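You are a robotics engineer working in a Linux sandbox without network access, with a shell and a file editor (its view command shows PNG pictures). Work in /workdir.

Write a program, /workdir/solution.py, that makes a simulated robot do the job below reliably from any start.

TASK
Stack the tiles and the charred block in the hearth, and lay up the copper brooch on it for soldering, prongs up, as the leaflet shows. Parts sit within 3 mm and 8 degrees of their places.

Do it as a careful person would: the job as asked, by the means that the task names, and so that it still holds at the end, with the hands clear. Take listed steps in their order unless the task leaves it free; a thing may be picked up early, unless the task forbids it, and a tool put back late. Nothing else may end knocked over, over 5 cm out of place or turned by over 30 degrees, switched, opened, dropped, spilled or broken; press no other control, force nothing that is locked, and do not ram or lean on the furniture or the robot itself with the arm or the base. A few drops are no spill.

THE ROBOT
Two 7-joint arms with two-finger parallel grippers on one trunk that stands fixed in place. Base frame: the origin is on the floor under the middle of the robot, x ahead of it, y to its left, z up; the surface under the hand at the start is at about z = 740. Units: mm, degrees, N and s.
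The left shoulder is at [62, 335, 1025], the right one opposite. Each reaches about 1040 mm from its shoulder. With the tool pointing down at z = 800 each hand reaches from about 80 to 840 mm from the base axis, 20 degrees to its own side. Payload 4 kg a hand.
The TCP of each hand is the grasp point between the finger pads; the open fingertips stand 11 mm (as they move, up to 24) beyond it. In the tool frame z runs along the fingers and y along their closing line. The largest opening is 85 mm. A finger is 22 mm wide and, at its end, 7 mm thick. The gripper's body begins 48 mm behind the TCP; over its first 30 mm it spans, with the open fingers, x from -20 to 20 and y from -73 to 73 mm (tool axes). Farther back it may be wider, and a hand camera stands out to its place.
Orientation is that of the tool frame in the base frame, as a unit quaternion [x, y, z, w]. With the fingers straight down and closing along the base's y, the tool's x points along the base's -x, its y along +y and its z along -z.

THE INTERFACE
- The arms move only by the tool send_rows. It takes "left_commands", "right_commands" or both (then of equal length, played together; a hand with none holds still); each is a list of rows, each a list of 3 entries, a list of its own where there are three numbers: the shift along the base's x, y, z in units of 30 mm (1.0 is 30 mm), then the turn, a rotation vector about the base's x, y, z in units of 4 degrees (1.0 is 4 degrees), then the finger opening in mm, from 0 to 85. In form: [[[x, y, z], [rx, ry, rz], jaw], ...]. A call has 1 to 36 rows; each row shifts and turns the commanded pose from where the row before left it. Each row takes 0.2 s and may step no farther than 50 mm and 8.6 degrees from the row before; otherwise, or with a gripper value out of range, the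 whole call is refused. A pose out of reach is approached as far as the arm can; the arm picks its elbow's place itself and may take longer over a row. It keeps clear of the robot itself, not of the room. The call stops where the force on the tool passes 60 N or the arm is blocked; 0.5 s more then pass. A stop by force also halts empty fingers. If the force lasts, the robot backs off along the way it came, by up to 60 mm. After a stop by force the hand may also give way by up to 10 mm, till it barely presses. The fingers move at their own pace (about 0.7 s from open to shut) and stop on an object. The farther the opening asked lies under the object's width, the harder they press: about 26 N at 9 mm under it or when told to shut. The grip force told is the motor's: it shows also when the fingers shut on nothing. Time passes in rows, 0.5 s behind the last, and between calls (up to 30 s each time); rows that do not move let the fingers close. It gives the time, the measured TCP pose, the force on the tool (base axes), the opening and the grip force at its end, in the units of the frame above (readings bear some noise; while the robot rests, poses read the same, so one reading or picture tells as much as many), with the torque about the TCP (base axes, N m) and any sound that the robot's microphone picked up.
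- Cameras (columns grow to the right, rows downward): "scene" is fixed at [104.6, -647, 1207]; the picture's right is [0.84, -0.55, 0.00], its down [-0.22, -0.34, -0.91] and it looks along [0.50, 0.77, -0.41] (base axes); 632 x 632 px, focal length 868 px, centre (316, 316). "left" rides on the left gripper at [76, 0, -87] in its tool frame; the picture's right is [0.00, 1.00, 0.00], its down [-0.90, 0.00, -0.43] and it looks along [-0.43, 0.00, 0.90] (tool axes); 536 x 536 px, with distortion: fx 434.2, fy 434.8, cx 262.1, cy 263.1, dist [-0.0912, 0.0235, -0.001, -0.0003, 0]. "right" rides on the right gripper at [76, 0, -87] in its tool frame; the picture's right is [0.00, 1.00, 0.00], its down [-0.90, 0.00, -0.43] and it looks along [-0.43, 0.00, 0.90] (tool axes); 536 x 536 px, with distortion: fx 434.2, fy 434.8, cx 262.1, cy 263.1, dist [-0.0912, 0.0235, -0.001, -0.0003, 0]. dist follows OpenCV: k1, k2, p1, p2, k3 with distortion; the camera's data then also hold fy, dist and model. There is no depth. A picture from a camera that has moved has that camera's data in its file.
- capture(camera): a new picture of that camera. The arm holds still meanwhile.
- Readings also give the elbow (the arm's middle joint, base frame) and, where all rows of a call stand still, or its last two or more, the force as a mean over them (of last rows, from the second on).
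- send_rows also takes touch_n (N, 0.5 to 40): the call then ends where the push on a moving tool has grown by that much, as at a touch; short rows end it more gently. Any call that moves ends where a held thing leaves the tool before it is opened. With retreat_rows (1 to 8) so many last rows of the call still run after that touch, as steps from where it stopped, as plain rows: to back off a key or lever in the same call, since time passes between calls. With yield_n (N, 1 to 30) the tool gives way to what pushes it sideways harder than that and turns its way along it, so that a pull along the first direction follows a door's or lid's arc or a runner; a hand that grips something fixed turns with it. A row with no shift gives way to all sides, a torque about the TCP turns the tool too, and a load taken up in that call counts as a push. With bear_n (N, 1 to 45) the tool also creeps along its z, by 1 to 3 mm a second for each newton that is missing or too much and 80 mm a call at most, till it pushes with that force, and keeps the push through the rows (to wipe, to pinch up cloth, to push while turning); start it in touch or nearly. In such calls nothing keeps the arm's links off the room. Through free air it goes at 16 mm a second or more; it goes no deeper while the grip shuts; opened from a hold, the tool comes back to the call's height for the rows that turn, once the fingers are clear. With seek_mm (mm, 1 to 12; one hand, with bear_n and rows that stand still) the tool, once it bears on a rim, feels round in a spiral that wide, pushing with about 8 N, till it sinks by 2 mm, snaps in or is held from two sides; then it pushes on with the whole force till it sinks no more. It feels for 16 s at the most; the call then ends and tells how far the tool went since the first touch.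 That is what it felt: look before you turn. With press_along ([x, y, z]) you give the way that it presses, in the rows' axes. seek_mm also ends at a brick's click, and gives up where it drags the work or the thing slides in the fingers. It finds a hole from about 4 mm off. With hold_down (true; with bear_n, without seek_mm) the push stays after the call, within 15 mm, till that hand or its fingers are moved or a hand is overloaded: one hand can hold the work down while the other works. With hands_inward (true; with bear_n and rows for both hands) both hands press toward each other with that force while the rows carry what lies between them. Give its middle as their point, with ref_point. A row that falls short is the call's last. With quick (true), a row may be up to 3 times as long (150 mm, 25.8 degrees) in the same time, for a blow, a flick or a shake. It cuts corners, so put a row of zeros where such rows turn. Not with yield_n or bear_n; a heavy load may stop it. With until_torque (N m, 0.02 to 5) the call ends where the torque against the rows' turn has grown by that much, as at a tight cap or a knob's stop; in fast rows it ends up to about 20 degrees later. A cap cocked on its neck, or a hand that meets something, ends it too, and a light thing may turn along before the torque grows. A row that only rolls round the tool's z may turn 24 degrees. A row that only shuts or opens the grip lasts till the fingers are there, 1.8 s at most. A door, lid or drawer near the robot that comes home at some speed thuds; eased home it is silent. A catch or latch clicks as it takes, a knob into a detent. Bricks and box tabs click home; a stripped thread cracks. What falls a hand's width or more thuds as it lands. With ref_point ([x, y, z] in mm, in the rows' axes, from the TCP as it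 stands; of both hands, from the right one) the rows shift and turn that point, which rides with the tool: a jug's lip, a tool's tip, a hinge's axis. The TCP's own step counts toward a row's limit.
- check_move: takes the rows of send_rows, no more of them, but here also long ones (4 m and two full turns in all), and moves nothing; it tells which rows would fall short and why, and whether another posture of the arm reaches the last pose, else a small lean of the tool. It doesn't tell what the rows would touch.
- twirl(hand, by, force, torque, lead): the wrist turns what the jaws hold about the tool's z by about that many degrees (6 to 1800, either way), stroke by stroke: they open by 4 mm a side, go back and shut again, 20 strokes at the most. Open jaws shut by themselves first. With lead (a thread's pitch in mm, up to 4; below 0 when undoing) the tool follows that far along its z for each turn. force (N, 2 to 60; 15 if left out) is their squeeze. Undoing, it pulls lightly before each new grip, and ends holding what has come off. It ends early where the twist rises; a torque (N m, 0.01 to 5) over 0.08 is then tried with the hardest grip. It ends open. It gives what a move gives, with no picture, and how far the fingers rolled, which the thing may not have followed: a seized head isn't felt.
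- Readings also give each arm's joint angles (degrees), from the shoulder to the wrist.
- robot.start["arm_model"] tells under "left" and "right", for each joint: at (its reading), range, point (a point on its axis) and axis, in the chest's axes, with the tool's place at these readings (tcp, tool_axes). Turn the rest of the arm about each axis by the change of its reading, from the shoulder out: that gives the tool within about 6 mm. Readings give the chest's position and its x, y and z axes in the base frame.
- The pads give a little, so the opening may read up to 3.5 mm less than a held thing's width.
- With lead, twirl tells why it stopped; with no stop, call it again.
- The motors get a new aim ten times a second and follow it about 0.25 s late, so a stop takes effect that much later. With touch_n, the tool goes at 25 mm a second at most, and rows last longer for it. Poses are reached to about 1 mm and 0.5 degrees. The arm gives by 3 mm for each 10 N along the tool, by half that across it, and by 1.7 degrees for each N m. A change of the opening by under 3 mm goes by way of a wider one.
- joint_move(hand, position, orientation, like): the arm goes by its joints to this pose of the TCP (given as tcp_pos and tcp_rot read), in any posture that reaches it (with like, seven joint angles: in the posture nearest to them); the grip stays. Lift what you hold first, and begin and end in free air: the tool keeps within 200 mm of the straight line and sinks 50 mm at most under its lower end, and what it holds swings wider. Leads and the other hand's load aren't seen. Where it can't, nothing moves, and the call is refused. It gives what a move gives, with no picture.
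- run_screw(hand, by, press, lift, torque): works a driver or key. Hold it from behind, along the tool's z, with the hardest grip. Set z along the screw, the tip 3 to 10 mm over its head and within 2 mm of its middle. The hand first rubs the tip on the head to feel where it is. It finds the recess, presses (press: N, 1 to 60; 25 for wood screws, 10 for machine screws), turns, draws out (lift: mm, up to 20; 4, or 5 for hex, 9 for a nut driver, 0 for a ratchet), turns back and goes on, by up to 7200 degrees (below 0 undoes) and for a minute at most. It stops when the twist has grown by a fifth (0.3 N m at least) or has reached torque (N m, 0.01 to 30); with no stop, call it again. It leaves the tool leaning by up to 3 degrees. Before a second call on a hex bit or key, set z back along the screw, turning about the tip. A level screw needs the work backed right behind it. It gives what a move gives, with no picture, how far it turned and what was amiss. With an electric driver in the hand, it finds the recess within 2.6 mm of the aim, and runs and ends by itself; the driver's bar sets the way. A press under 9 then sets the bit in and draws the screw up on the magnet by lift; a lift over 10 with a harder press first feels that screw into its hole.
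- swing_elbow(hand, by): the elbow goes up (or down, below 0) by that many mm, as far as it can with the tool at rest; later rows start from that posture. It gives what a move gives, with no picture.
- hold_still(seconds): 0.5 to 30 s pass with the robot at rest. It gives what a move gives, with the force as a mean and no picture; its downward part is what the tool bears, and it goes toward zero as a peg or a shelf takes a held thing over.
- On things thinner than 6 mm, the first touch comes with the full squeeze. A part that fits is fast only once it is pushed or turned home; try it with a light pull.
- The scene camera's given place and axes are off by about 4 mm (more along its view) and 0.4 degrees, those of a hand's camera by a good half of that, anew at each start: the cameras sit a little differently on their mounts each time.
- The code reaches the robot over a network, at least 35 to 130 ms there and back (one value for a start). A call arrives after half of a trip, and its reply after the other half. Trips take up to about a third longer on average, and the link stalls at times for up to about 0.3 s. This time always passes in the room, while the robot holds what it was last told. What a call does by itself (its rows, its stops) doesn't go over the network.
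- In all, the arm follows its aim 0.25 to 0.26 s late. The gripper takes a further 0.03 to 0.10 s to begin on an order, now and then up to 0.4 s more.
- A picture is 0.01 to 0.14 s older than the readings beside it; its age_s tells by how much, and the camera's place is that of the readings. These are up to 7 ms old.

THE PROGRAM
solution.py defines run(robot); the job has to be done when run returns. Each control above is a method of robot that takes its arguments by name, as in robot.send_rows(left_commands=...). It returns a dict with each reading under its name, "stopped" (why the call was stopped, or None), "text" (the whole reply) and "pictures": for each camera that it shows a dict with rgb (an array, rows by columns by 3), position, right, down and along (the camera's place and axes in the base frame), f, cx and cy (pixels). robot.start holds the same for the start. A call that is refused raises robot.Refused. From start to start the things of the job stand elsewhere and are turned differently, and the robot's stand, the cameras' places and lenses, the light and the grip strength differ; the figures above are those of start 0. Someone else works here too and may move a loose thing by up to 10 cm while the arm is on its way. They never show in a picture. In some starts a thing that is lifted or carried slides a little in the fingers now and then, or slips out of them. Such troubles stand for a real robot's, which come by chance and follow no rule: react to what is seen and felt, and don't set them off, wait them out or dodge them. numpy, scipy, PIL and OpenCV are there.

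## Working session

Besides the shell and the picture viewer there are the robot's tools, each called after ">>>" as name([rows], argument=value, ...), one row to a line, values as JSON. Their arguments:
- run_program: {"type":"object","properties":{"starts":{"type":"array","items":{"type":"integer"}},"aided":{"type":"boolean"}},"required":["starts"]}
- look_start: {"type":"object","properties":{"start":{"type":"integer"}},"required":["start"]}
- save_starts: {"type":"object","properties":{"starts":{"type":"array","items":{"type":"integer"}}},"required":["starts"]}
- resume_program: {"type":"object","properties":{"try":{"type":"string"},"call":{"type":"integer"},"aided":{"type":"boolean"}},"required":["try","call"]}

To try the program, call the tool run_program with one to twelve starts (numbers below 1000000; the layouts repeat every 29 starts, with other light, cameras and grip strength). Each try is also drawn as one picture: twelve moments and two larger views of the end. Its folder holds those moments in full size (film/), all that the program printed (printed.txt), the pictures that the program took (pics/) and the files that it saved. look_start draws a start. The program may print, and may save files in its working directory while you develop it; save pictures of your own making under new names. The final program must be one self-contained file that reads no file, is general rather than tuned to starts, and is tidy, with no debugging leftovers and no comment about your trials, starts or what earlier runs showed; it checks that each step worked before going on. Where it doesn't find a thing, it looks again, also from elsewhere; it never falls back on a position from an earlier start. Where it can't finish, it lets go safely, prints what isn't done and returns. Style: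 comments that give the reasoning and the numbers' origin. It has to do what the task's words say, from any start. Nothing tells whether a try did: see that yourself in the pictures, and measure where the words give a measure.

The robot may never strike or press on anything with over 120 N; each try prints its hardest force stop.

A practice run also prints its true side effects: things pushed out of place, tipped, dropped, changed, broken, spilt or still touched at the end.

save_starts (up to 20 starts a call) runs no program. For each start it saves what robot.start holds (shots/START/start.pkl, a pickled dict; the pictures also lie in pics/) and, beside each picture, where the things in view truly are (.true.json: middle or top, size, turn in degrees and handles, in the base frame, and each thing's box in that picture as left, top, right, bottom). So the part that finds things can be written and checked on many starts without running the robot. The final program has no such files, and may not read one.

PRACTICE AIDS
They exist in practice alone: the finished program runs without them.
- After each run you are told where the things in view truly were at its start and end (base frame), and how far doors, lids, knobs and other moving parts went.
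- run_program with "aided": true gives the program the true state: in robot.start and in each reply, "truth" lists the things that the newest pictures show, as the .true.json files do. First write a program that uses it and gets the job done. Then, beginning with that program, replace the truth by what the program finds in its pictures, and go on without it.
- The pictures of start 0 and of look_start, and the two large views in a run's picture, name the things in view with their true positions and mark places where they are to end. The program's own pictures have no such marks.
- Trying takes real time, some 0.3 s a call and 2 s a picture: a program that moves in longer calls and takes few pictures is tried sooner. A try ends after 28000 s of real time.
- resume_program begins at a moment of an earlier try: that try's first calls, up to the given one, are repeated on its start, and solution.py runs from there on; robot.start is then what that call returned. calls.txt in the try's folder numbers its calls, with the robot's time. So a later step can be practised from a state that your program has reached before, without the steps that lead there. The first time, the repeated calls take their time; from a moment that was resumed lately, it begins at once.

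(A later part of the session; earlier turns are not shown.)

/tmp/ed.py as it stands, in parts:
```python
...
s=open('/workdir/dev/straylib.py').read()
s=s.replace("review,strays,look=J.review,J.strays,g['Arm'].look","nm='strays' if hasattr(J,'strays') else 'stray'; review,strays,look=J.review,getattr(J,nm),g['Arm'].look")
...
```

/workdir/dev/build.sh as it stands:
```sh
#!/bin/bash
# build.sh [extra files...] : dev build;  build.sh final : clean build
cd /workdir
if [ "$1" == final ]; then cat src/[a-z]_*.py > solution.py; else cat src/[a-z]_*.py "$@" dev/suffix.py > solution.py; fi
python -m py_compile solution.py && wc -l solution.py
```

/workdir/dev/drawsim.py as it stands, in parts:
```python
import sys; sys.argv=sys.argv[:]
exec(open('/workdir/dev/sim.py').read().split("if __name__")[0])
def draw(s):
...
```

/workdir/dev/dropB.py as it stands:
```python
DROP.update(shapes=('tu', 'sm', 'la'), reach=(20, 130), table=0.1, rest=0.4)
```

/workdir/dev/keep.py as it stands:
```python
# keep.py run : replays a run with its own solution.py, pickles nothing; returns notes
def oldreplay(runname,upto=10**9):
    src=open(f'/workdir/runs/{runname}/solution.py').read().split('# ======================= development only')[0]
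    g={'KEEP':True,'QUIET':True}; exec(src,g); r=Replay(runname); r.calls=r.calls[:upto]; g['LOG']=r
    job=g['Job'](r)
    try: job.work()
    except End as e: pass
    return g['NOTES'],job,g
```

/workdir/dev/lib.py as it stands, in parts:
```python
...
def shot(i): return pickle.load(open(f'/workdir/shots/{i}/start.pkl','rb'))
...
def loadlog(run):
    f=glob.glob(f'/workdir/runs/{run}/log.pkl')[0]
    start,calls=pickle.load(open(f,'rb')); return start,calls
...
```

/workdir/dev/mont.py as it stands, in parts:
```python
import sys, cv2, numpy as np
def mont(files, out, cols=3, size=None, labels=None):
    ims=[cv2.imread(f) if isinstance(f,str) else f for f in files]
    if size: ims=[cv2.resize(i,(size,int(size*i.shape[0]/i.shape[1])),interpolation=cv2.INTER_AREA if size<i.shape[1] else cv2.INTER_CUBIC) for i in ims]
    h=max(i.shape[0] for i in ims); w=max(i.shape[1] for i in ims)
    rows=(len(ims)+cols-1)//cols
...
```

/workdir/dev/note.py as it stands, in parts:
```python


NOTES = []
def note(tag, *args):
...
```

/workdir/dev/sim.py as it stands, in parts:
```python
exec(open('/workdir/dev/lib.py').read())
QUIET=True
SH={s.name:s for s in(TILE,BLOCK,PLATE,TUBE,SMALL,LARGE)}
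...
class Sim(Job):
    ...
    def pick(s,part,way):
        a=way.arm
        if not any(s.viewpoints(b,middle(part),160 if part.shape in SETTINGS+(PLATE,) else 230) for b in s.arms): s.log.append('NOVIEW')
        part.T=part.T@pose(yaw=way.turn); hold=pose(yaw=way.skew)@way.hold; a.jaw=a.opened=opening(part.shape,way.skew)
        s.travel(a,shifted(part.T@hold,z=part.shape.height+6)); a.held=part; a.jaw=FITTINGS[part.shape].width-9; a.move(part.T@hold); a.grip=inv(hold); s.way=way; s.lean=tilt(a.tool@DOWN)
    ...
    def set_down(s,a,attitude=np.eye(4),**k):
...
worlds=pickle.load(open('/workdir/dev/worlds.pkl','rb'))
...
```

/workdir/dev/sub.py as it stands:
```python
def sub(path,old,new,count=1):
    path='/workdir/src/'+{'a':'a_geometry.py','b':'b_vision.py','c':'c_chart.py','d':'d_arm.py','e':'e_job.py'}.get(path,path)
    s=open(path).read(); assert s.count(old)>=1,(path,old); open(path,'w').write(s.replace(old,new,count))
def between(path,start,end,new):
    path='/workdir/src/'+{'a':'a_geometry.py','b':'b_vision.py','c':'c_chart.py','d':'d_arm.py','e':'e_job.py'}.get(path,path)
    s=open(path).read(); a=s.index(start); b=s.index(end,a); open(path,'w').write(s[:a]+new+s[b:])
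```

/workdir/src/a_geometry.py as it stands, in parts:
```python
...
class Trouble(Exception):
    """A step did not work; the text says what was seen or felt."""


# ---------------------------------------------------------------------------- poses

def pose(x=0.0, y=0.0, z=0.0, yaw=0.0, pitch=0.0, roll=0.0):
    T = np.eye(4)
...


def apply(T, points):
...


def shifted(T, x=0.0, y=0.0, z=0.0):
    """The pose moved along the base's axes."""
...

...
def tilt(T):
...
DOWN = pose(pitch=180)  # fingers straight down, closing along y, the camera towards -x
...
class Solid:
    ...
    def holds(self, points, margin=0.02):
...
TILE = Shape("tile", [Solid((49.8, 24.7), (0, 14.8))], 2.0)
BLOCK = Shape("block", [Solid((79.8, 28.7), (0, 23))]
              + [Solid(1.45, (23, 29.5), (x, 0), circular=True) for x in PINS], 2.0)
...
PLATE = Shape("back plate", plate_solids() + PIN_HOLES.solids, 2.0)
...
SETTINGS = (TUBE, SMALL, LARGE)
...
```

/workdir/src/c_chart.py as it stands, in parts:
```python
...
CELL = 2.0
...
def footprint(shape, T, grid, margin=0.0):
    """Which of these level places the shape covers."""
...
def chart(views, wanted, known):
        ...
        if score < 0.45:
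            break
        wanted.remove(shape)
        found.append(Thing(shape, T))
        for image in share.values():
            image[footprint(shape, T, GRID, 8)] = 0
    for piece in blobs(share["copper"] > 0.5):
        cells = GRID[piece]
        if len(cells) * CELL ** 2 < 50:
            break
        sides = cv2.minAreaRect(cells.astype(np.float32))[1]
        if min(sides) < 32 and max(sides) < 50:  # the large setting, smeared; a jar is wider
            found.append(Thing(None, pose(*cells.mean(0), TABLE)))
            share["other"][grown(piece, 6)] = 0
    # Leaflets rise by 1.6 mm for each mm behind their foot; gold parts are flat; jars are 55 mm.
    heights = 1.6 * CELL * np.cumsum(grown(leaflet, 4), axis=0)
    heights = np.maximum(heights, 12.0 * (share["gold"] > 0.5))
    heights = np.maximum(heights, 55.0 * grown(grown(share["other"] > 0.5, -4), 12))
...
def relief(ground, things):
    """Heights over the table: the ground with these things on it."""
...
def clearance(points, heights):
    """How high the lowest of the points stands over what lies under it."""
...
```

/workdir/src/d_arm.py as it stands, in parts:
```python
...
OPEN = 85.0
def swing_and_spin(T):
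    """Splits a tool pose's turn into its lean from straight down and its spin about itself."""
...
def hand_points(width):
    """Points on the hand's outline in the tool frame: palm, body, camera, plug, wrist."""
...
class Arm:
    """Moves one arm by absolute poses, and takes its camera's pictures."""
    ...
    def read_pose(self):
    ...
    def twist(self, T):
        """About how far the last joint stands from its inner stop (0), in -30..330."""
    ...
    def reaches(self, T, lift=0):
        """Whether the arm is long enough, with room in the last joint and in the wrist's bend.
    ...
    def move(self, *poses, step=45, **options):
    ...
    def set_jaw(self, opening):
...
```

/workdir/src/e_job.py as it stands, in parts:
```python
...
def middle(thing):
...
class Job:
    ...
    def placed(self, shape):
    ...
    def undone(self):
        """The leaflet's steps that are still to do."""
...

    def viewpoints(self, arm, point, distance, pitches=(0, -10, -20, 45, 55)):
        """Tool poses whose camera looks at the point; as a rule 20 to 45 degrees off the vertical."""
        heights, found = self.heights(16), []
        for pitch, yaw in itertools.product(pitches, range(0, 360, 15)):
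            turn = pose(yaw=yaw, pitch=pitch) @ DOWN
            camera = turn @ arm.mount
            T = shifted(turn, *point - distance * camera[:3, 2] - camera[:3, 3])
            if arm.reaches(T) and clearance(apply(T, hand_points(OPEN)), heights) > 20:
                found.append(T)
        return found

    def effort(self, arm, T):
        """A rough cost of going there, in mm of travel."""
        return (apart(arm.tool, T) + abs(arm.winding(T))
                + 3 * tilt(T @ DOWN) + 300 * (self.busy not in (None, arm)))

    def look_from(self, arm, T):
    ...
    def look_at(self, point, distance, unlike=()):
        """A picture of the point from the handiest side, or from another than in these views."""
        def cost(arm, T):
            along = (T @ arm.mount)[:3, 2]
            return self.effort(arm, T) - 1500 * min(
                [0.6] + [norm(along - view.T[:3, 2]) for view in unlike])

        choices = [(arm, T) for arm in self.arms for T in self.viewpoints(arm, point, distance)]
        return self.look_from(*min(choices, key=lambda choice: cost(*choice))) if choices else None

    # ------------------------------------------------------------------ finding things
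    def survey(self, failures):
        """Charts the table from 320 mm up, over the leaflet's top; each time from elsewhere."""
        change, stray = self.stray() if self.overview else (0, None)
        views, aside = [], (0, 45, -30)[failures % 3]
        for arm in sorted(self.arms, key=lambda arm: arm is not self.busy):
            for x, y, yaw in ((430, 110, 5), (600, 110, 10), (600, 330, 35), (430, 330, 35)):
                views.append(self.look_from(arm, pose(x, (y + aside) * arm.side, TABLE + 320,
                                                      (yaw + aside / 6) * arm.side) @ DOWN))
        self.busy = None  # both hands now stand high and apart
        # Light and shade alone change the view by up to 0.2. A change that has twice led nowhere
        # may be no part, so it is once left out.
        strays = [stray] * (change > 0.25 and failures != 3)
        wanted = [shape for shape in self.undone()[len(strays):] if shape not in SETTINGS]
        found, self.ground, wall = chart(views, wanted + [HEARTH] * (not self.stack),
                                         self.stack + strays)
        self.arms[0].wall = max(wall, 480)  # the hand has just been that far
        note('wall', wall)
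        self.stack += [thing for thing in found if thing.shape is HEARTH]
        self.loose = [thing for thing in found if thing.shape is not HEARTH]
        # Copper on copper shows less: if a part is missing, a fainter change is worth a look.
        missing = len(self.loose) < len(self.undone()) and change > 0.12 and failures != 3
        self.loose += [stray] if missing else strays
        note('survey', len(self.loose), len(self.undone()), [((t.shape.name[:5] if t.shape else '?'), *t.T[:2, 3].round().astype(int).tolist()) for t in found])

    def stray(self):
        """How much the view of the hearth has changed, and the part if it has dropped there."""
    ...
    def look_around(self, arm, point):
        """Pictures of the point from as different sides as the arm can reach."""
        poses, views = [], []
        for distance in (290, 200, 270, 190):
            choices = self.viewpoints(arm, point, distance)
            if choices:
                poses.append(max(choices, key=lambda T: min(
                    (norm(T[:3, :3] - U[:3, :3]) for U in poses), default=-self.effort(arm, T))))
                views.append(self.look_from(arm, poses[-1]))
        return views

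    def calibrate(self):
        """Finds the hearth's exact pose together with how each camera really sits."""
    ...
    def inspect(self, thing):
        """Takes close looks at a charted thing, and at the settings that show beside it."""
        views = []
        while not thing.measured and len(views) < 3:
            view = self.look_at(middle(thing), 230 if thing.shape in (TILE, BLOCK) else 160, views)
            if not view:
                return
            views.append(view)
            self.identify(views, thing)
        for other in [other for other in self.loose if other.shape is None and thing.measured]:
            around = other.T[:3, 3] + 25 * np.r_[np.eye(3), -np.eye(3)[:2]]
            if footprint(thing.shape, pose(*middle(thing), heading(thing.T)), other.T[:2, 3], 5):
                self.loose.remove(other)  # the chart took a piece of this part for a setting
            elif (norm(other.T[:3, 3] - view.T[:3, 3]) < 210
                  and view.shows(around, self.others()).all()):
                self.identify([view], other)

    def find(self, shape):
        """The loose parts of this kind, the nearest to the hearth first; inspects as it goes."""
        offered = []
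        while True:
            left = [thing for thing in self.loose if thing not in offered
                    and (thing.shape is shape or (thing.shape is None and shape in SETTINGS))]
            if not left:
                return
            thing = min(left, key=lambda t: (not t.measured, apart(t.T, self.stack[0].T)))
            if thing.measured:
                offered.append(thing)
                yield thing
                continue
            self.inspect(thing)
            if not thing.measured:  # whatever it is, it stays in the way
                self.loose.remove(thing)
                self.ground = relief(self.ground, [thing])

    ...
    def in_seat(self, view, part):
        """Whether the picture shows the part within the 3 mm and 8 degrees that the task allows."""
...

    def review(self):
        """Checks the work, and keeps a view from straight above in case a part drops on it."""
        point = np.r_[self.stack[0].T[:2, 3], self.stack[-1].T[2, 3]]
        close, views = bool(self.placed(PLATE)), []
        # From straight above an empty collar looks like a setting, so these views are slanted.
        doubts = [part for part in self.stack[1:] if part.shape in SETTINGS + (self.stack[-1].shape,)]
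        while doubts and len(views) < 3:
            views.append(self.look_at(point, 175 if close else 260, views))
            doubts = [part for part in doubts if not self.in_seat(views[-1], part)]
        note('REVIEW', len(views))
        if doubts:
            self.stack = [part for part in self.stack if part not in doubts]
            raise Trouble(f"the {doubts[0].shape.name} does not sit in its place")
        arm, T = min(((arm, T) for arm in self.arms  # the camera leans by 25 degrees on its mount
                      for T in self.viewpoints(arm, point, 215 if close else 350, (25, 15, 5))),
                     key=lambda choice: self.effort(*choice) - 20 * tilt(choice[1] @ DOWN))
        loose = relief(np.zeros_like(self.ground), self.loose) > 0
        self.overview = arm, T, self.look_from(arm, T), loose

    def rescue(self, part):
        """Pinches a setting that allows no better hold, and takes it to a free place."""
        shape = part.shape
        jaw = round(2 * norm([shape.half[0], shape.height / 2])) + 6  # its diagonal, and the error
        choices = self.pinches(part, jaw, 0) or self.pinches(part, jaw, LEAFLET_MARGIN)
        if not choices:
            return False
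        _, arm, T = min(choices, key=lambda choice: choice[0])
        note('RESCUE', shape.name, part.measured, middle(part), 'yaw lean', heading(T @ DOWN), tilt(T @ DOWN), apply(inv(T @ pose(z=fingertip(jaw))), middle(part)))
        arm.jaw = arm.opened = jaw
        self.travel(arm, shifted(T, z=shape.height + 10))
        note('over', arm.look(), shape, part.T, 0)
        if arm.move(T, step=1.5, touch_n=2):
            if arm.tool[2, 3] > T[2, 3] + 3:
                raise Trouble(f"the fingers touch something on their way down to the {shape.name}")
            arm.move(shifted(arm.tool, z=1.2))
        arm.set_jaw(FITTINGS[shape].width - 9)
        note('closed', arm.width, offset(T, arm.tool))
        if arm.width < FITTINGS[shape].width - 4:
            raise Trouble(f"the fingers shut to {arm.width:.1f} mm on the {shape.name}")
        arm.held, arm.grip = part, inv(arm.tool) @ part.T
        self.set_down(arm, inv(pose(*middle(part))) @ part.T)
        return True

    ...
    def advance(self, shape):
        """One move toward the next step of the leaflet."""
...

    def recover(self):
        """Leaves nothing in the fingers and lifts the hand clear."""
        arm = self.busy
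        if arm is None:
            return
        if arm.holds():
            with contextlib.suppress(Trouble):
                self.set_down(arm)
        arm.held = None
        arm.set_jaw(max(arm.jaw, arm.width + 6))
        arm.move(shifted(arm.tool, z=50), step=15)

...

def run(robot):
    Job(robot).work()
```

```bash
cd /workdir && cat > /tmp/e1.py <<'E'
exec(open('/workdir/dev/sub.py').read())
sub('c','''        if len(cells) * CELL ** 2 < 50:
''','''        if len(cells) * CELL ** 2 < 30:  # a tube covers 120 mm2, but glints break it up
''')
between('e','    def review(self):','    def rescue(self, part):','''    def review(self):
        """Checks the work, and keeps a view from straight above in case a part drops on it."""
        point = np.r_[self.stack[0].T[:2, 3], self.stack[-1].T[2, 3]]
        close, views = bool(self.placed(PLATE)), []
        # From straight above an empty collar looks like a setting, so these views are slanted.
        doubts = [part for part in self.stack[1:]
                  if part.shape in SETTINGS or part.shape is self.stack[-1].shape]
        while doubts and len(views) < 3:
            views.append(self.look_at(point, 175 if close else 260, views))
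            doubts = [part for part in doubts if not self.in_seat(views[-1], part)]
        note('REVIEW', len(views))
        if doubts:
            self.stack = [part for part in self.stack if part not in doubts]
            raise Trouble(f"the {doubts[0].shape.name} does not sit in its place")
        # The camera leans by 25 degrees on its mount, so a hand that leans as much looks down.
        arm, T = min(self.stations(point, 215 if close else 350, (25, 15, 5)),
                     key=lambda choice: self.effort(*choice) - 20 * tilt(choice[1] @ DOWN))
        loose = relief(np.zeros_like(self.ground), self.loose) > 0
        self.overview = arm, T, self.look_from(arm, T), loose

''')
between('e','    def viewpoints(self, arm','    def effort(self','''    def viewpoints(self, point, distance, pitches=(0, -10, -20, 45, 55)):
        """Each arm's tool poses whose camera looks at the point, as (arm, pose).

        The usual pitches put the camera 20 to 45 degrees off the vertical.
        """
        heights, found = self.heights(16), []
        for arm, pitch, yaw in itertools.product(self.arms, pitches, range(0, 360, 15)):
            turn = pose(yaw=yaw, pitch=pitch) @ DOWN
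            camera = turn @ arm.mount
            T = shifted(turn, *point - distance * camera[:3, 2] - camera[:3, 3])
            if arm.reaches(T) and clearance(apply(T, hand_points(OPEN)), heights) > 20:
                found.append((arm, T))
        if not found:
            raise OutOfSight("neither camera can be brought near enough")
        return found

''')
sub('e','self.stations(','self.viewpoints(')
sub('e','''        choices = [(arm, T) for arm in self.arms for T in self.viewpoints(arm, point, distance)]
        return self.look_from(*min(choices, key=lambda choice: cost(*choice))) if choices else None
''','''        choices = self.viewpoints(point, distance)
        return self.look_from(*min(choices, key=lambda choice: cost(*choice)))
''')
sub('e','''            choices = self.viewpoints(arm, point, distance)
''','''            choices = [T for whose, T in self.viewpoints(point, distance) if whose is arm]
''')
sub('e','''            view = self.look_at(middle(thing), 230 if thing.shape in (TILE, BLOCK) else 160, views)
            if not view:
                return
            views.append(view)
''','''            view = self.look_at(middle(thing), 230 if thing.shape in (TILE, BLOCK) else 160, views)
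            views.append(view)
''')
sub('e','''            self.inspect(thing)
            if not thing.measured:  # whatever''','''            with contextlib.suppress(OutOfSight):
                self.inspect(thing)
            if not thing.measured:  # whatever''')
sub('a','''    """A step did not work; the text says what was seen or felt."""
''','''    """A step did not work; the text says what was seen or felt."""


class OutOfSight(Trouble):
    """No camera can get a close look at the place."""
''')
between('e','    def recover(self):','def run(robot)','''    def withdraw(self):
        """Leaves nothing in the fingers and lifts the hand clear."""
        arm = self.busy
        if arm is None:
            return
        if arm.holds():
            with contextlib.suppress(Trouble):
                self.set_down(arm)
        if arm.holds():  # for want of a free place, it goes straight down till it touches
            height = (arm.tool @ arm.grip)[2, 3] - self.table
            arm.move(shifted(arm.tool, z=-height - 5), step=1.5, touch_n=2)
        arm.held = None
        arm.set_jaw(max(arm.jaw, arm.width + 6))
        arm.move(shifted(arm.tool, z=50), step=15)

    def step(self):
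        """Does the leaflet's next step."""
        steps = self.undone()
        for _ in range(8):  # a part may first need setting upright, or passing to the other hand
            self.advance(steps[0])
            if self.undone() != steps:
                return
        raise Trouble(f"the {steps[0].name} cannot be brought to its seat")

    def work(self):
        """Goes through the steps. After any trouble all is charted anew, up to five times a step."""
        failures, charted = 0, False
        while self.undone() and failures < 5:
            try:
                if not charted:
                    self.survey(failures)
                    charted = True
                if not self.stack[0].measured:
                    self.calibrate()
                    self.review()
                self.step()
                failures = 0
            except (Trouble, self.refused) as trouble:
                note('TROUBLE', str(trouble))
                print(f"Looking again, since {trouble}.")
                failures, charted = failures + 1, False
            if not charted or not self.undone():
                self.withdraw()
        if self.undone():
            print("Not done:", ", ".join(shape.name for shape in self.undone()))


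''')
sub('e','''        self.loose += [stray] if missing else strays
''','''        self.loose += [stray] if missing else strays
        if not self.stack:
            raise Trouble("the hearth was not found")
''')
sub('/workdir/dev/sim.py'.replace('/workdir/','../'),'''if not any(s.viewpoints(b,middle(part),160 if part.shape in SETTINGS+(PLATE,) else 230) for b in s.arms): s.log.append('NOVIEW')''','''s.viewpoints(middle(part),160 if part.shape in SETTINGS+(PLATE,) else 230)''')
E
python /tmp/e1.py && timeout 300 python dev/sim.py 0 18 && dev/build.sh dev/note.py dev/drop.py dev/dropB.py
```

```text
0 ok tiL tiL blL baL tuL tuL tuL5 tuR5 smR smR smR10 smR15 laR5 | 719 113 1s
18 ok tiL tiL blL (baR30) baR15 tuR5 tuR5 tuL tuL smL smL smL smR5 laR10 | 725 143 1s
1648 solution.py
```

>>> run_program(starts=[15,16])

```text
start 15: the program ran to its end; ended at 1009 s after 563 calls; force stops 0; side effects: none; picture: runs/016_start15/film.png
truly, at the start (base frame, mm): clay hearth tile middle [464.0, 270.0, 747.0], turned -167.0 degrees; clay hearth tile middle [697.0, 410.0, 747.0], turned -145.0 degrees; pinned charred block middle [754.0, 244.0, 755.0], turned -86.0 degrees; brooch back plate middle [518.0, -196.0, 745.0], turned -19.0 degrees; round tube setting middle [533.0, -51.0, 747.0], turned -109.0 degrees; small prong setting middle [738.0, -70.0, 749.0], turned 0.0 degrees; round tube setting middle [514.0, 113.0, 747.0], turned 28.0 degrees; small prong setting middle [706.0, -91.0, 749.0], turned 163.0 degrees; round tube setting middle [724.0, -133.0, 747.0], turned -4.0 degrees; small prong setting middle [694.0, -177.0, 749.0], turned 84.0 degrees; round tube setting middle [671.0, -135.0, 747.0], turned -115.0 degrees; small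 prong setting middle [766.0, -156.0, 749.0], turned -41.0 degrees; large prong setting middle [597.0, -223.0, 753.0], turned -90.0 degrees; link plate middle [570.0, -345.0, 744.0], turned -96.0 degrees; link plate middle [655.0, -336.0, 744.0], turned -85.0 degrees; long pendant plate middle [612.0, -434.0, 745.0], turned -86.0 degrees
truly, at the end (base frame, mm): clay hearth tile middle [659.0, 103.0, 751.0], turned 90.0 degrees; clay hearth tile middle [660.0, 38.0, 751.0], turned 90.0 degrees; pinned charred block middle [659.0, 69.0, 774.0], turned -90.0 degrees; brooch back plate middle [659.0, 68.0, 788.0], turned 91.0 degrees; round tube setting middle [828.0, 82.0, 747.0], turned -2.0 degrees; small prong setting middle [738.0, -70.0, 749.0], turned 0.0 degrees; round tube setting middle [647.0, 97.0, 792.0], turned -6.0 degrees; small prong setting middle [706.0, -91.0, 749.0], turned 163.0 degrees; round tube setting middle [630.0, 56.0, 792.0], turned -20.0 degrees; small prong setting middle [694.0, -177.0, 749.0], turned 84.0 degrees; round tube setting middle [671.0, 40.0, 792.0], turned -39.0 degrees; small prong setting middle [766.0, -156.0, 749.0], turned -41.0 degrees; large prong setting middle [597.0, -223.0, 753.0], turned -90.0 degrees; link plate middle [570.0, -345.0, 744.0], turned -96.0 degrees; link plate middle [655.0, -336.0, 744.0], turned -85.0 degrees; long pendant plate middle [612.0, -434.0, 745.0], turned -86.0 degrees
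Looking again, since neither hand can get at the tile.
Looking again, since test drop.
Looking again, since test drop.
Looking again, since test drop.
Looking again, since test drop.
Looking again, since no tube setting was found.
Looking again, since no tube setting was found.
Looking again, since no tube setting was found.
Looking again, since no tube setting was found.
Not done: tube setting, small prong setting, small prong setting, small prong setting, small prong setting, large prong setting
calls 563 pictures 189 cpu 144

start 16: the program ran to its end; ended at 1165 s after 684 calls; force stops 0; side effects: none; picture: runs/016_start16/film.png
truly, at the start (base frame, mm): clay hearth tile middle [565.0, 332.0, 747.0], turned -24.0 degrees; clay hearth tile middle [371.0, 70.0, 747.0], turned 81.0 degrees; pinned charred block middle [710.0, 264.0, 755.0], turned 94.0 degrees; brooch back plate middle [695.0, -156.0, 745.0], turned 49.0 degrees; round tube setting middle [609.0, -71.0, 747.0], turned -10.0 degrees; small prong setting middle [513.0, 100.0, 749.0], turned 178.0 degrees; round tube setting middle [566.0, -162.0, 747.0], turned 24.0 degrees; small prong setting middle [792.0, -213.0, 749.0], turned 114.0 degrees; round tube setting middle [721.0, -24.0, 747.0], turned 25.0 degrees; small prong setting middle [513.0, -155.0, 749.0], turned -67.0 degrees; round tube setting middle [586.0, -213.0, 747.0], turned -108.0 degrees; small prong setting middle [532.0, -60.0, 749.0], turned 179.0 degrees; large prong setting middle [755.0, 84.0, 753.0], turned 117.0 degrees; link plate middle [520.0, -345.0, 744.0], turned -96.0 degrees; link plate middle [605.0, -336.0, 744.0], turned -85.0 degrees; long pendant plate middle [562.0, -434.0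, 745.0], turned -86.0 degrees
truly, at the end (base frame, mm): clay hearth tile middle [609.0, 103.0, 751.0], turned 90.0 degrees; clay hearth tile middle [610.0, 36.0, 751.0], turned 90.0 degrees; pinned charred block middle [610.0, 70.0, 774.0], turned 90.0 degrees; brooch back plate middle [610.0, 69.0, 788.0], turned 90.0 degrees; round tube setting middle [598.0, 98.0, 792.0], turned -56.0 degrees; small prong setting middle [488.0, 114.0, 749.0], turned -158.0 degrees; round tube setting middle [582.0, 58.0, 792.0], turned 1.0 degrees; small prong setting middle [792.0, -213.0, 749.0], turned 114.0 degrees; round tube setting middle [622.0, 41.0, 792.0], turned 49.0 degrees; small prong setting middle [513.0, -155.0, 749.0], turned -67.0 degrees; round tube setting middle [638.0, 81.0, 792.0], turned 135.0 degrees; small prong setting middle [532.0, -60.0, 749.0], turned 179.0 degrees; large prong setting middle [755.0, 84.0, 753.0], turned 117.0 degrees; link plate middle [520.0, -345.0, 744.0], turned -96.0 degrees; long pendant plate middle [562.0, -434.0, 745.0], turned -86.0 degrees; link plate middle [605.0, -336.0, 744.0], turned -85.0 degrees
Looking again, since the left hand was stopped in row 11 (left hand): the held thing left the tool.
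Looking again, since test drop.
Looking again, since test drop.
Looking again, since test drop.
Looking again, since the right arm fell short of its goal.
Looking again, since test drop.
Looking again, since the left hand was stopped in row 6 (left hand): the held thing left the tool.
Looking again, since the left arm fell short of its goal.
Looking again, since the left arm fell short of its goal.
Looking again, since the left arm fell short of its goal.
Looking again, since the left arm fell short of its goal.
Looking again, since the left arm fell short of its goal.
Not done: small prong setting, small prong setting, small prong setting, small prong setting, large prong setting
calls 684 pictures 215 cpu 138
```

```bash
cd /workdir && grep -n -B4 -A1 "SHORT" runs/016_start16/notes.txt | cut -c1-260 | head -70
```

```text
278-450 at depth [-0.21 -1.5  -0.53  0.28 -0.07  0.15] False
279-451 closed 12.6 40.8 [0.1, 0.7, -0.3]
280-452 remeasure tube  [320.82 272.89 746.65 -68.42] s=0.70 [0.   0.05 0.54 1.39 0.02 0.  ]
281-452 SET DOWN [486.81 138.38 755.56]
282:455 SHORT [468.25 160.   803.97] [478.65 154.22 805.59] [-8.81  7.64  2.88  2.56 -1.64 -5.96] [50.1, 70.1, -35.2, 43.2, 52.9, 89.4, 33.5]
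283:456 SHORT [468.45 159.9  804.27] [478.65 154.22 805.59] [-8.53  7.47  3.09  2.59 -1.56 -6.06] [50.1, 70.1, -35.2, 43.2, 52.8, 89.4, 33.4]
284-456 TROUBLE the right arm fell short of its goal
--
381-654 identify small [ 489.33  113.08  740.4  -155.96] s=1.12 1 [('tub', 0.73), ('sma', 1.12), ('lar', 0.22)]  
382-654 PICK small prong setting left [489.33 113.08] 180 lean 0 0
383-655 elbow left [441.7, 412.7, 1176.3]
384-656 elbow now [406.6, 334.1, 1261.0] [0.6, 56.1, -33.3, 76.4, -167.1, -69.4, 174.9]
385:661 SHORT [491.95 118.03 805.79] [489.34 113.07 794.24] [  3.89   1.15  12.18  10.52 -10.03  82.14] [-7.7, 100.6, -119.9, 85.3, -90.2, -117.4, 175.3]
386:665 SHORT [490.15 117.74 805.69] [489.34 113.07 794.24] [  4.14  -0.62  11.67  10.5  -10.02  81.73] [-7.6, 100.6, -119.8, 85.5, -90.4, -117.4, 175.5]
387-665 TROUBLE the left arm fell short of its goal
388-667 elbow left [476.3, 410.4, 1015.5]
389-668 elbow now [473.6, 412.5, 1024.0] [-9.3, 90.7, -113.7, 83.4, -100.3, -112.6, 175.1]
390:669 SHORT [491.74 116.86 855.98] [624.86  95.36 889.36] [  56.19 -112.36  -59.28    1.99   17.37   46.51] [-7.6, 94.1, -119.7, 83.1, -96.2, -117.5, 175.5]
391:670 SHORT [491.24 116.46 855.98] [624.86  95.36 889.36] [  56.16 -113.35  -58.41    1.54   17.25   46.41] [-7.8, 94.1, -119.7, 83.8, -96.1, -117.2, 175.3]
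392-670 TROUBLE the left arm fell short of its goal
393:673 SHORT [490.04 116.66 907.38] [624.86  95.36 889.36] [  55.37 -125.76   -8.53    1.54   17.25   46.41] [-7.7, 87.4, -119.3, 80.5, -102.1, -117.5, 175.2]
394:674 SHORT [489.94 115.37 907.27] [624.86  95.36 889.36] [  53.01 -126.68   -8.09    1.33   17.11   45.85] [-7.7, 87.4, -119.3, 80.8, -101.9, -117.3, 175.5]
395-674 TROUBLE the left arm fell short of its goal
396:677 SHORT [487.74 116.46 943.77] [624.86  95.36 889.36] [  54.06 -135.95   28.33    0.81   16.69   46.15] [-8.1, 82.6, -118.9, 78.7, -106.0, -117.2, 175.4]
397:678 SHORT [487.84 116.36 944.07] [624.86  95.36 889.36] [  53.92 -135.95   28.63    0.81   16.69   46.15] [-8.1, 82.6, -118.9, 78.6, -106.0, -117.2, 175.4]
398-678 TROUBLE the left arm fell short of its goal
399:681 SHORT [487.04 115.36 956.16] [624.86  95.36 889.36] [  52.12 -139.44   41.2     0.42   16.47   45.97] [-8.0, 81.2, -119.3, 78.1, -106.8, -117.3, 175.3]
400:682 SHORT [487.04 115.26 956.36] [624.86  95.36 889.36] [  52.01 -139.51   41.39    0.42   16.47   45.97] [-8.0, 81.2, -119.3, 78.0, -106.8, -117.3, 175.3]
401-682 TROUBLE the left arm fell short of its goal
```

```bash
cd /workdir && grep -v "calib\|remeas\|grip\|miss\|at depth\|closed\|lowered" runs/016_start15/notes.txt | cut -c1-250 | head -120
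```

```text
  5 elbow left [290.6, 407.0, 1366.9]
  6 elbow now [292.9, 394.3, 1372.0] [-14.1, 34.8, -28.2, 59.4, 15.7, 88.9, 135.3]
 15 elbow right [311.3, -457.4, 1339.3]
 16 elbow now [284.4, -345.1, 1380.8] [-2.5, 32.1, -4.3, 59.5, 2.1, 88.2, 143.5]
 19 wall 630.0
 19 survey 15 13 [('heart', 654, 68), ('back ', 516, -194), ('tile', 462, 268), ('tile', 698, 408), ('block', 762, 242), ('?', 597, -222), ('?', 766, -156), ('?', 705, -91), ('?', 736, -70), ('?', 693, -177), ('?', 724, -132), ('?', 671, -135), ('?',
 24 elbow right [140.9, 13.0, 1255.6]
 25 elbow now [227.5, -61.8, 1303.0] [58.7, 49.0, 12.2, 92.8, 66.0, 26.0, -68.8]
 26 elbow right [81.6, 63.5, 1176.3]
 27 elbow now [216.8, -15.9, 1263.4] [64.0, 55.9, 12.7, 98.6, 99.5, 35.4, -151.0]
 35 elbow right [461.0, -451.7, 1068.1]
 36 elbow now [436.6, -336.6, 1213.3] [-0.7, 63.9, -26.3, 69.1, -29.1, 44.6, 93.1]
 47 elbow left [367.5, 503.2, 1254.0]
 48 elbow now [366.8, 374.5, 1311.1] [-7.4, 47.3, -7.6, 89.7, -54.1, 47.2, 98.2]
 55 REVIEW 0
 60 identify tile [463.52 270.37 740.4  103.15] s=1.07 1 [('til', 1.07)]  
 60 PICK tile left [463.52 270.37] 180 lean 0 0
 66 SEAT tile left
 80 REVIEW 1
 84 identify tile [696.46 410.02 740.49 124.82] s=1.04 1 [('til', 1.04)]  
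 84 TROUBLE neither hand can get at the tile
 88 stray tile [494.7  242.06 740.55  60.95] s=0.04 [52.84  8.16]
107 wall 638.0
107 survey 13 12 [('back ', 516, -194), ('block', 750, 246), ('tile', 700, 414), ('?', 596, -222), ('?', 737, -69), ('?', 766, -155), ('?', 705, -90), ('?', 693, -176), ('?', 725, -132), ('?', 671, -134), ('?', 532, -50), ('?', 691, 371), ('?', 513, 
109 identify tile [696.72 409.64 740.49 124.2 ] s=1.01 1 [('til', 1.0)]  
109 PICK tile left [696.72 409.64] 0 lean 0 0
116 SEAT tile left
131 REVIEW 1
136 identify block [753.05 243.87 740.67  94.03] s=0.99 1 [('blo', 0.99)]  
136 PICK block left [753.05 243.87] 0 lean 0 0
141 SEAT block left
152 REVIEW 1
156 identify back  [ 516.85 -195.82  740.42   70.63] s=0.99 1 [('bac', 0.99)]  
156 holes [1.14, 0.07]
156 PICK back plate left [ 516.85 -195.82] 180 lean 0 0
162 SEAT back plate left
174 REVIEW 1
178 identify tube  [513.23 113.01 740.54  -0.  ] s=0.99 1 [('tub', 0.99), ('sma', 0.65), ('lar', 0.32)]  
178 PICK tube setting left [513.23 113.01] 60 lean 0 0
184 TESTDROP tube setting 18
185 TROUBLE test drop
190 stray tube  [690.    68.   786.14 180.  ] s=0.09 [4. 8.]
208 wall 636.0
208 survey 10 9 [('?', 596, -222), ('?', 738, -69), ('?', 705, -89), ('?', 767, -155), ('?', 694, -176), ('?', 725, -132), ('?', 671, -134), ('?', 532, -50), ('?', 536, 102), ('?', 762, -525)]
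210 identify tube  [535.84 101.88 740.54  -0.  ] s=0.97 1 [('tub', 0.97), ('sma', 0.66), ('lar', 0.2)]  
210 PICK tube setting left [535.84 101.88] 45 lean 0 0
216 SEAT tube setting left
225 REVIEW 1
230 identify small [736.95 -70.44 740.54   0.03] s=1.03 1 [('tub', 0.63), ('sma', 0.93), ('lar', 0.28)]  
230 identify small [704.93 -90.97 740.52  73.32] s=1.14 1 [('tub', 0.67), ('sma', 1.14), ('lar', 0.22)]  
230 identify tube  [ 723.8  -132.68  740.52    0.  ] s=0.99 1 [('tub', 0.99), ('sma', 0.57), ('lar', 0.22)]  
230 PICK tube setting right [ 723.8  -132.68] 345 lean 0 0
237 TESTDROP tube setting 41
238 TROUBLE test drop
243 stray tube  [659.   -16.   745.65  90.  ] s=1.24 [20.  6.]
260 wall 636.0
260 survey 9 8 [('?', 597, -222), ('?', 737, -69), ('?', 766, -155), ('?', 705, -89), ('?', 694, -176), ('?', 671, -134), ('?', 532, -50), ('?', 762, -522)]
271 identify tube  [658.65  -5.41 784.08 167.09] s=0.99 3 [('tub', 0.31), ('tub', 0.57), ('tub', 0.81), ('tub', 0.8), ('tub', 0.66), ('tub', 0.65), ('tub', 0.67), ('tub', 0.75)]  PROPPED
271 identify small [737.11 -70.31 740.52  -0.21] s=1.06 1 [('tub', 0.66), ('sma', 0.75), ('lar', 0.28)]  
271 PICK tube setting right [658.65  -5.41] 105 lean 1 0
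277 SEAT tube setting right
289 REVIEW 1
293 identify small [705.22 -91.02 740.53  73.53] s=0.88 1 [('tub', 0.4), ('sma', 0.69), ('lar', 0.24), ('tub', 0.54), ('sma', 0.7), ('lar', 0.34)]  
293 identify tube  [ 670.51 -135.02  740.54    0.  ] s=1.01 1 [('tub', 1.01), ('sma', 0.62), ('lar', 0.39)]  
293 PICK tube setting right [ 670.51 -135.02] 285 lean 0 0
299 TESTDROP at rest tube setting [-13.57  -3.56]
302 TROUBLE test drop
307 stray tube  [641.    5.  784.1  90. ] s=0.70 [6. 6.]
325 wall 638.0
325 survey 7 7 [('?', 596, -222), ('?', 737, -69), ('?', 766, -155), ('?', 705, -89), ('?', 693, -176), ('?', 532, -50)]
333 identify tube  [640.57  -6.26 790.67 141.66] s=0.80 3 [('tub', 0.27), ('tub', 0.8), ('tub', 0.76), ('tub', 0.23), ('tub', 0.76), ('tub', 0.4), ('tub', 0.76), ('tub', 0.24)] TILT 89 PROPPED
333 PICK tube setting right [640.57  -6.26] 0 lean 50 0
334 elbow right [168.6, 57.2, 1154.7]
335 elbow now [250.3, -9.4, 1219.3] [60.1, 62.3, 17.9, 67.1, 40.9, 59.8, -114.3]
339 SET DOWN [542.59  26.39 742.06]
347 identify tube  [541.02  26.44 740.53 110.11] s=0.97 1 [('tub', 0.97), ('sma', 0.61), ('lar', 0.31)]  
347 PICK tube setting right [541.02  26.44] 30 lean 0 0
353 SEAT tube setting right
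365 REVIEW 1
370 identify small [737.69 -69.6  740.54  89.87] s=1.15 1 [('tub', 0.7), ('sma', 1.15), ('lar', 0.37)]  
370 identify small [705.32 -90.23 740.54  73.57] s=0.86 1 [('tub', 0.41), ('sma', 0.86), ('lar', 0.29), ('tub', 0.57), ('sma', 0.64), ('lar', 0.33)]  
372 identify tube  [532.83 -50.03 740.55  -0.  ] s=1.03 1 [('tub', 1.03), ('sma', 0.56), ('lar', 0.31)]  
372 PICK tube setting left [532.83 -50.03] 0 lean 0 0
374 elbow right [226.9, -414.1, 1397.6]
375 elbow now [186.8, -331.2, 1425.0] [2.2, 17.7, -18.6, 101.6, 6.2, 61.5, 19.3]
383 TESTDROP at rest tube setting [13.08 -4.64]
387 TROUBLE test drop
394 stray tube  [632.    60.   800.07  90.  ] s=0.10 [16.  8.]
414 wall 636.0
414 survey 7 6 [('?', 596, -223), ('?', 737, -69), ('?', 826, 83), ('?', 766, -155), ('?', 705, -90), ('?', 693, -177), ('?', 763, -523)]
416 identify small [737.59 -70.46 740.54  89.12] s=0.82 1 [('tub', 0.46), ('sma', 0.82), ('lar', 0.25), ('tub', 0.41), ('sma', 0.54), ('lar', 0.12)]  
422 identify small [737.75 -70.46 740.48  88.57] s=0.80 2 [('tub', 0.47), ('sma', 0.8), ('lar', 0.22), ('tub', 0.46), ('sma', 0.63), ('lar', 0.19)]  
422 identify small [705.24 -89.84 740.53  73.35] s=0.87 1 [('tub', 0.43), ('sma', 0.87), ('lar', 0.31), ('tub', 0.58), ('sma', 0.65), ('lar', 0.36)]  
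424 identify small [ 693.5  -176.61  740.53   84.58] s=1.15 1 [('tub', 0.61), ('sma', 1.15), ('lar', 0.39)]  
426 identify small [ 766.25 -154.66  740.53   48.97] s=0.88 1 [('tub', 0.46), ('sma', 0.88), ('lar', 0.36), ('tub', 0.54), ('sma', 0.63), ('lar', 0.34)]  
428 identify large [ 596.77 -222.26  740.53   -0.01] s=1.15 1 [('tub', 0.41), ('sma', 0.37), ('lar', 1.1)]  
428 TROUBLE no tube setting was found
433 stray tube  [641.08  90.44 790.12  53.13] s=0.12 [14.   6.8]
441 elbow right [319.9, -444.2, 1336.1]
442 elbow now [285.6, -335.2, 1380.3] [-0.8, 32.5, -7.7, 59.3, 4.1, 88.1, 143.9]
454 wall 634.0
454 survey 6 6 [('?', 597, -222), ('?', 766, -155), ('?', 825, 83), ('?', 705, -90), ('?', 737, -70), ('?', 693, -177)]
456 identify small [737.83 -70.43 740.54   0.25] s=0.84 1 [('tub', 0.51), ('sma', 0.83), ('lar', 0.24), ('tub', 0.45), ('sma', 0.59), ('lar', 0.25)]  
462 identify small [737.83 -69.35 740.59  -0.07] s=0.83 2 [('tub', 0.44), ('sma', 0.83), ('lar', 0.22), ('tub', 0.48), ('sma', 0.53), ('lar', 0.22)]  
462 identify small [705.45 -89.97 740.54  73.47] s=0.82 1 [('tub', 0.39), ('sma', 0.82), ('lar', 0.32), ('tub', 0.53), ('sma', 0.63), ('lar', 0.34)]  
464 identify small [705.5  -89.93 740.53  73.41] s=0.76 1 [('tub', 0.44), ('sma', 0.75), ('lar', 0.31), ('tub', 0.56), ('sma', 0.68), ('lar', 0.37)]  
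467 identify small [705.4  -90.41 741.18  73.06] s=0.79 2 [('tub', 0.49), ('sma', 0.66), ('lar', 0.25), ('tub', 0.5), ('sma', 0.57), ('lar', 0.21)]  
469 identify small [ 693.11 -176.95  740.51   83.84] s=0.92 1 [('tub', 0.53), ('sma', 0.91), ('lar', 0.26), ('tub', 0.66), ('sma', 0.84), ('lar', 0.28)]  
470 elbow right [395.1, -407.5, 1264.8]
471 elbow now [391.5, -370.8, 1278.3] [-6.3, 53.3, -18.1, 99.5, 29.2, -13.2, -0.8]
473 identify small [ 765.41 -155.55  740.54   49.04] s=1.02 1 [('tub', 0.59), ('sma', 1.02), ('lar', 0.25)]  
475 identify large [ 596.38 -222.71  740.49   -0.14] s=1.12 1 [('tub', 0.32), ('sma', 0.42), ('lar', 0.84)]  
475 TROUBLE no tube setting was found
479 stray tube  [631.07  58.83 800.07 111.8 ] s=0.10 [ 9.28 16.34]
487 elbow right [303.6, -442.8, 1349.4]
488 elbow now [289.4, -380.2, 1376.8] [-10.9, 34.1, -21.6, 59.1, 11.7, 88.7, 137.6]
500 wall 636.0
500 survey 6 6 [('?', 598, -222), ('?', 766, -155), ('?', 737, -70), ('?', 826, 83), ('?', 705, -90), ('?', 693, -176)]
502 identify small [737.5  -70.47 740.56  89.82] s=0.84 1 [('tub', 0.47), ('sma', 0.84), ('lar', 0.21), ('tub', 0.44), ('sma', 0.57), ('lar', 0.18)]  
508 identify small [737.63 -69.4  740.5   -0.48] s=0.83 2 [('tub', 0.47), ('sma', 0.83), ('lar', 0.2), ('tub', 0.51), ('sma', 0.51), ('lar', 0.19)]  
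```

```bash
cd /workdir && cat > /tmp/t13.py <<'E'
exec(open('/workdir/dev/lib.py').read())
s=shot(0)
for h in('left','right'): print(h,[ (j['range']) for j in s['arm_model'][h]['joints']] if 'joints' in s['arm_model'][h] else s['arm_model'][h])
start,calls=loadlog('016_start16')
for n,(name,kw,r) in enumerate(calls):
    if name!='capture' and (628<n<662 or 440<n<458):
        h='left' if 'left_commands' in kw or kw.get('hand')=='left' else 'right'
        a=Arm(type('R',(),dict(start=start)),h); a.reading=r; T=a.read_pose(); sw,sp=swing_and_spin(T)
        print(n,name[:5],h[0],T[:3,3].round(),sw[:2].round(),round(sp),'tw %.0f'%a.twist(T),np.round(r[h+'_joint angles']),np.round(r[h+'_elbow']), np.round(r['left_tcp_pos']) if h=='right' else '', r['text'][:200] if n in(454,) else '')
E
timeout 300 python /tmp/t13.py; grep "survey" runs/016_start15/notes.txt | head -1
```

```text
left {'at': [18.54, 21.96, -20.34, 74.09, 7.49, 85.21, 141.86], 'range': [[-175.0, 175.0], [-126.0, 126.0], [-175.0, 175.0], [2.0, 145.0], [-175.0, 175.0], [-117.0, 117.0], [-175.0, 175.0]], 'point': [[60.0, 330.0, -128.4], [61.7, 335.1, 0.0], [138.3, 316.1, 195.1], [209.1, 286.1, 391.1], [368.6, 152.8, 374.6], [451.5, 87.4, 365.8], [451.4, 87.3, 198.3]], 'axis': [[0.0, 0.0, -1.0], [0.318, 0.9481, 0.0], [0.3545, -0.1189, 0.9274], [0.6039, 0.7864, -0.13], [0.7837, -0.6155, -0.083], [0.6177, 0.7865, 0.0], [0.0003, -0.0003, -1.0]], 'slides': [False, False, False, False, False, False, False], 'tcp': [451.5, 87.2, 56.3], 'tool_axes': [[-1.0, 0.0002, -0.0003], [0.0002, 1.0, -0.0003], [0.0003, -0.0003, -1.0]]}
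right {'at': [-41.27, 35.72, -82.83, 88.2, 35.46, 87.25, 138.1], 'range': [[-175.0, 175.0], [-126.0, 126.0], [-175.0, 175.0], [2.0, 145.0], [-175.0, 175.0], [-117.0, 117.0], [-175.0, 175.0]], 'point': [[60.0, -330.0, -128.4], [56.5, -334.0, 0.0], [144.6, -419.8, 170.8], [233.5, -496.9, 345.3], [385.3, -354.0, 339.2], [464.0, -283.2, 334.2], [464.0, -283.0, 166.7]], 'axis': [[0.0, 0.0, 1.0], [0.6596, 0.7516, 0.0], [-0.4388, 0.385, -0.8119], [-0.5232, 0.6251, 0.5792], [-0.744, -0.6665, 0.0472], [-0.6672, 0.7448, -0.0003], [-0.0008, -0.0003, 1.0]], 'slides': [False, False, False, False, False, False, False], 'tcp': [464.1, -283.0, 24.7], 'tool_axes': [[-1.0, 0.0007, -0.0008], [0.0007, 1.0, 0.0003], [0.0008, 0.0003, -1.0]]}
441 send_ l [ 361.  314. 1003.] [-0. -1.] 107 tw 111 [  4.   2.   1. 113.  -0.  64.  70.] [  72.  333. 1444.]  
442 send_ l [ 377.  332. 1082.] [-0. -0.] 60 tw 61 [  1.   1.   2.  99.  -0.  80. 121.] [  67.  333. 1446.]  
443 send_ r [ 403. -218.  991.] [  5. -11.] -70 tw 89 [  6.   3. -10. 116.  -2.  49.  94.] [  84. -333. 1444.] [ 377.  331. 1082.] 
444 send_ r [369. -41. 917.] [ 11. -23.] -101 tw 149 [ 61.  13.  12. 127.  25.  18.   7.] [ 106. -252. 1434.] [ 377.  331. 1081.] 
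445 send_ r [338. 135. 841.] [ 17. -36.] -132 tw 211 [  71.   38.   -6.  116.   93.   33. -112.] [ 146.  -91. 1360.] [ 377.  331. 1082.] 
446 send_ r [315. 268. 799.] [ 21. -46.] -155 tw 253 [  82.   55.   -6.   95.   92.   46. -138.] [ 112.    9. 1265.] [ 377.  331. 1082.] 
447 send_ r [316. 269. 788.] [ 21. -46.] -155 tw 254 [  82.   56.   -5.   94.   93.   46. -140.] [ 112.   16. 1259.] [ 377.  331. 1082.] 
449 send_ r [314. 270. 767.] [ 22. -45.] -154 tw 254 [  82.   58.   -5.   96.   98.   44. -145.] [ 115.   23. 1245.] [ 377.  331. 1082.] 
450 send_ r [314. 270. 766.] [ 22. -45.] -154 tw 254 [  82.   58.   -5.   96.   98.   44. -145.] [ 115.   23. 1245.] [ 377.  331. 1082.] 
452 send_ r [366. 233. 807.] [  8. -34.] -125 tw 204 [ 64.  53. -21.  86.  71.  50. -72.] [ 209.  -32. 1279.] [ 377.  331. 1082.] 
453 send_ r [436. 184. 805.] [-10. -20.] -88 tw 150 [ 51.  62. -33.  61.  55.  74.   1.] [ 297.  -46. 1222.] [ 377.  331. 1082.] 
454 send_ r [468. 159. 804.] [-19. -14.] -69 tw 126 [ 50.  70. -35.  43.  53.  89.  34.] [ 318.  -31. 1172.] [ 377.  331. 1082.] t: 774.3
left_tcp_pos: [377.3, 331.3, 1081.6]
left_tcp_rot: [-0.501, 0.866, -0.002, -0.002]
left_contact_force: [0.8, -0.4, -0.4]
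left_ft_torque: [0.01, 0.02, -0.02]
left_width: 85.2
left_grip_force: 
455 send_ r [468. 159. 805.] [-20. -14.] -70 tw 126 [ 50.  70. -35.  43.  53.  89.  33.] [ 318.  -31. 1172.] [ 377.  331. 1082.] 
456 send_ r [469. 156. 859.] [-19. -42.] -96 tw 162 [ 69.  58.  -3.  67.  53.  71. -12.] [ 190.    3. 1252.] [ 377.  331. 1082.] 
457 send_ r [467. 151. 922.] [-19. -74.] -127 tw 207 [ 87.  61.  16.  80.  69.  72. -69.] [  84.   40. 1226.] [ 377.  331. 1082.] 
629 send_ l [597.  98. 823.] [ 1. -1.] 23 tw 48 [ 23.  49.  -2.  74.   4.  57. 130.] [ 354.  210. 1300.]  
631 send_ l [598.  98. 816.] [ 1. -1.] 23 tw 47 [ 23.  50.  -2.  74.   4.  56. 130.] [ 356.  209. 1299.]  
632 send_ l [597.  97. 816.] [ 1. -1.] 23 tw 48 [ 23.  50.  -2.  74.   4.  56. 130.] [ 356.  209. 1299.]  
633 send_ l [597.  97. 843.] [ 1. -1.] 23 tw 48 [ 23.  48.  -3.  72.   4.  60. 130.] [ 348.  217. 1311.]  
634 send_ l [610.  70. 853.] [ 0. -0.] 15 tw 41 [ 23.  50.  -6.  65.   5.  65. 136.] [ 360.  211. 1291.]  
636 send_ l [624.  96. 891.] [-22.  12.] 60 tw 78 [  8.  55.  -8.  54. -17.  80. 112.] [ 402.  288. 1269.]  
638 send_ l [592. 104. 860.] [-17.  -7.] 94 tw 112 [ 16.  40.   2.  89. -24.  43.  87.] [ 320.  260. 1349.]  
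639 send_ l [551. 113. 826.] [-12. -28.] 133 tw 158 [ 21.  34.  -4. 118. -42.  -4.  65.] [ 282.  250. 1375.]  
640 send_ l [513. 120. 802.] [ -7. -49.] 172 tw 228 [ 18.  51. -28. 137. -40. -66.  18.] [ 371.  236. 1290.]  
641 send_ l [512. 121. 789.] [ -7. -50.] 172 tw 231 [ 18.  55. -28. 137. -38. -70.  17.] [ 387.  230. 1271.]  
643 send_ l [512. 120. 768.] [ -6. -49.] 173 tw 236 [ 19.  58. -27. 136. -38. -71.  16.] [ 397.  219. 1249.]  
644 send_ l [512. 120. 768.] [ -6. -49.] 173 tw 236 [ 19.  58. -27. 136. -38. -71.  16.] [ 397.  217. 1249.]  
646 send_ l [508. 119. 812.] [ -7. -16.] -173 tw 213 [  -4.   43.  -44.  112. -114.  -32.   89.] [ 346.  361. 1337.]  
647 send_ l [503. 119. 806.] [-9. 24.] -158 tw 224 [  -8.   67.  -56.   72. -149.  -79.  115.] [ 439.  395. 1197.]  
649 send_ l [504. 121. 777.] [-10.  27.] -158 tw 222 [  -8.   71.  -55.   68. -150.  -80.  118.] [ 450.  395. 1166.]  
650 send_ l [504. 120. 767.] [-10.  28.] -158 tw 222 [  -8.   72.  -55.   68. -150.  -80.  118.] [ 452.  390. 1154.]  
651 send_ l [503. 120. 766.] [-10.  28.] -158 tw 222 [  -8.   72.  -55.   68. -150.  -80.  118.] [ 454.  393. 1158.]  
652 send_ l [503. 119. 796.] [-10.  28.] -158 tw 223 [  -8.   70.  -56.   68. -151.  -82.  118.] [ 447.  391. 1174.]  
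654 send_ l [500. 119. 806.] [-7. 20.] 154 tw 176 [ -11.   70.  -66.   76. -138.  -80.  154.] [ 442.  413. 1176.]  
655 swing l [500. 119. 807.] [-7. 20.] 154 tw 176 [   1.   56.  -33.   76. -167.  -69.  175.] [ 407.  334. 1261.]  
656 send_ l [495. 117. 804.] [-5. 13.] 108 tw 131 [  -8.  101. -120.   84.  -90. -117.  175.] [470. 397. 949.]  
657 send_ l [495. 117. 804.] [-4. 13.] 107 tw 130 [  -7.  101. -120.   84.  -90. -117.  176.] [470. 397. 953.]  
658 send_ l [494. 117. 804.] [-4. 13.] 107 tw 130 [  -7.  101. -120.   85.  -90. -117.  175.] [470. 397. 953.]  
659 send_ l [494. 118. 805.] [-4. 13.] 107 tw 130 [  -8.  101. -120.   85.  -90. -117.  175.] [467. 398. 952.]  
660 send_ l [493. 118. 806.] [-4. 13.] 107 tw 130 [  -8.  101. -120.   85.  -90. -117.  175.] [468. 398. 953.]  
661 send_ l [493. 118. 806.] [-4. 13.] 107 tw 130 [  -8.  101. -120.   85.  -90. -117.  175.] [468. 398. 953.]  
 19 survey 15 13 [('heart', 654, 68), ('back ', 516, -194), ('tile', 462, 268), ('tile', 698, 408), ('block', 762, 242), ('?', 597, -222), ('?', 766, -156), ('?', 705, -91), ('?', 736, -70), ('?', 693, -177), ('?', 724, -132), ('?', 671, -135), ('?', 510, 111), ('?', 530, -52), ('?', 681, 373), ('?', 648, 421)]
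```

```bash
cd /workdir && cat > /tmp/t14.py <<'E'
exec(open('/workdir/dev/sim.py').read().split("if __name__")[0])
out=[]
for i in range(29):
    w=worlds[i]; ts=[(SH[n],T) for n,T in w['things']]
    best=99
    for s,T in ts:
        if s in SETTINGS: continue
        for s2,U in ts:
            if s2 in SETTINGS:
                m=next((m for m in range(0,99) if footprint(s,T,U[:2,3],m)),99); best=min(best,m)
    out.append(best)
print(out); print([round(worlds[i]['foot']) for i in range(29)])
E
timeout 200 python /tmp/t14.py
```

```text
[43, 41, 62, 58, 67, 58, 45, 68, 35, 53, 45, 63, 69, 32, 50, 45, 74, 38, 99, 95, 34, 73, 44, 34, 49, 34, 50, 36, 58]
[764, 896, 820, 778, 792, 838, 800, 804, 820, 788, 794, 782, 790, 838, 840, 834, 796, 842, 778, 800, 792, 794, 780, 774, 776, 792, 794, 836, 844]
```

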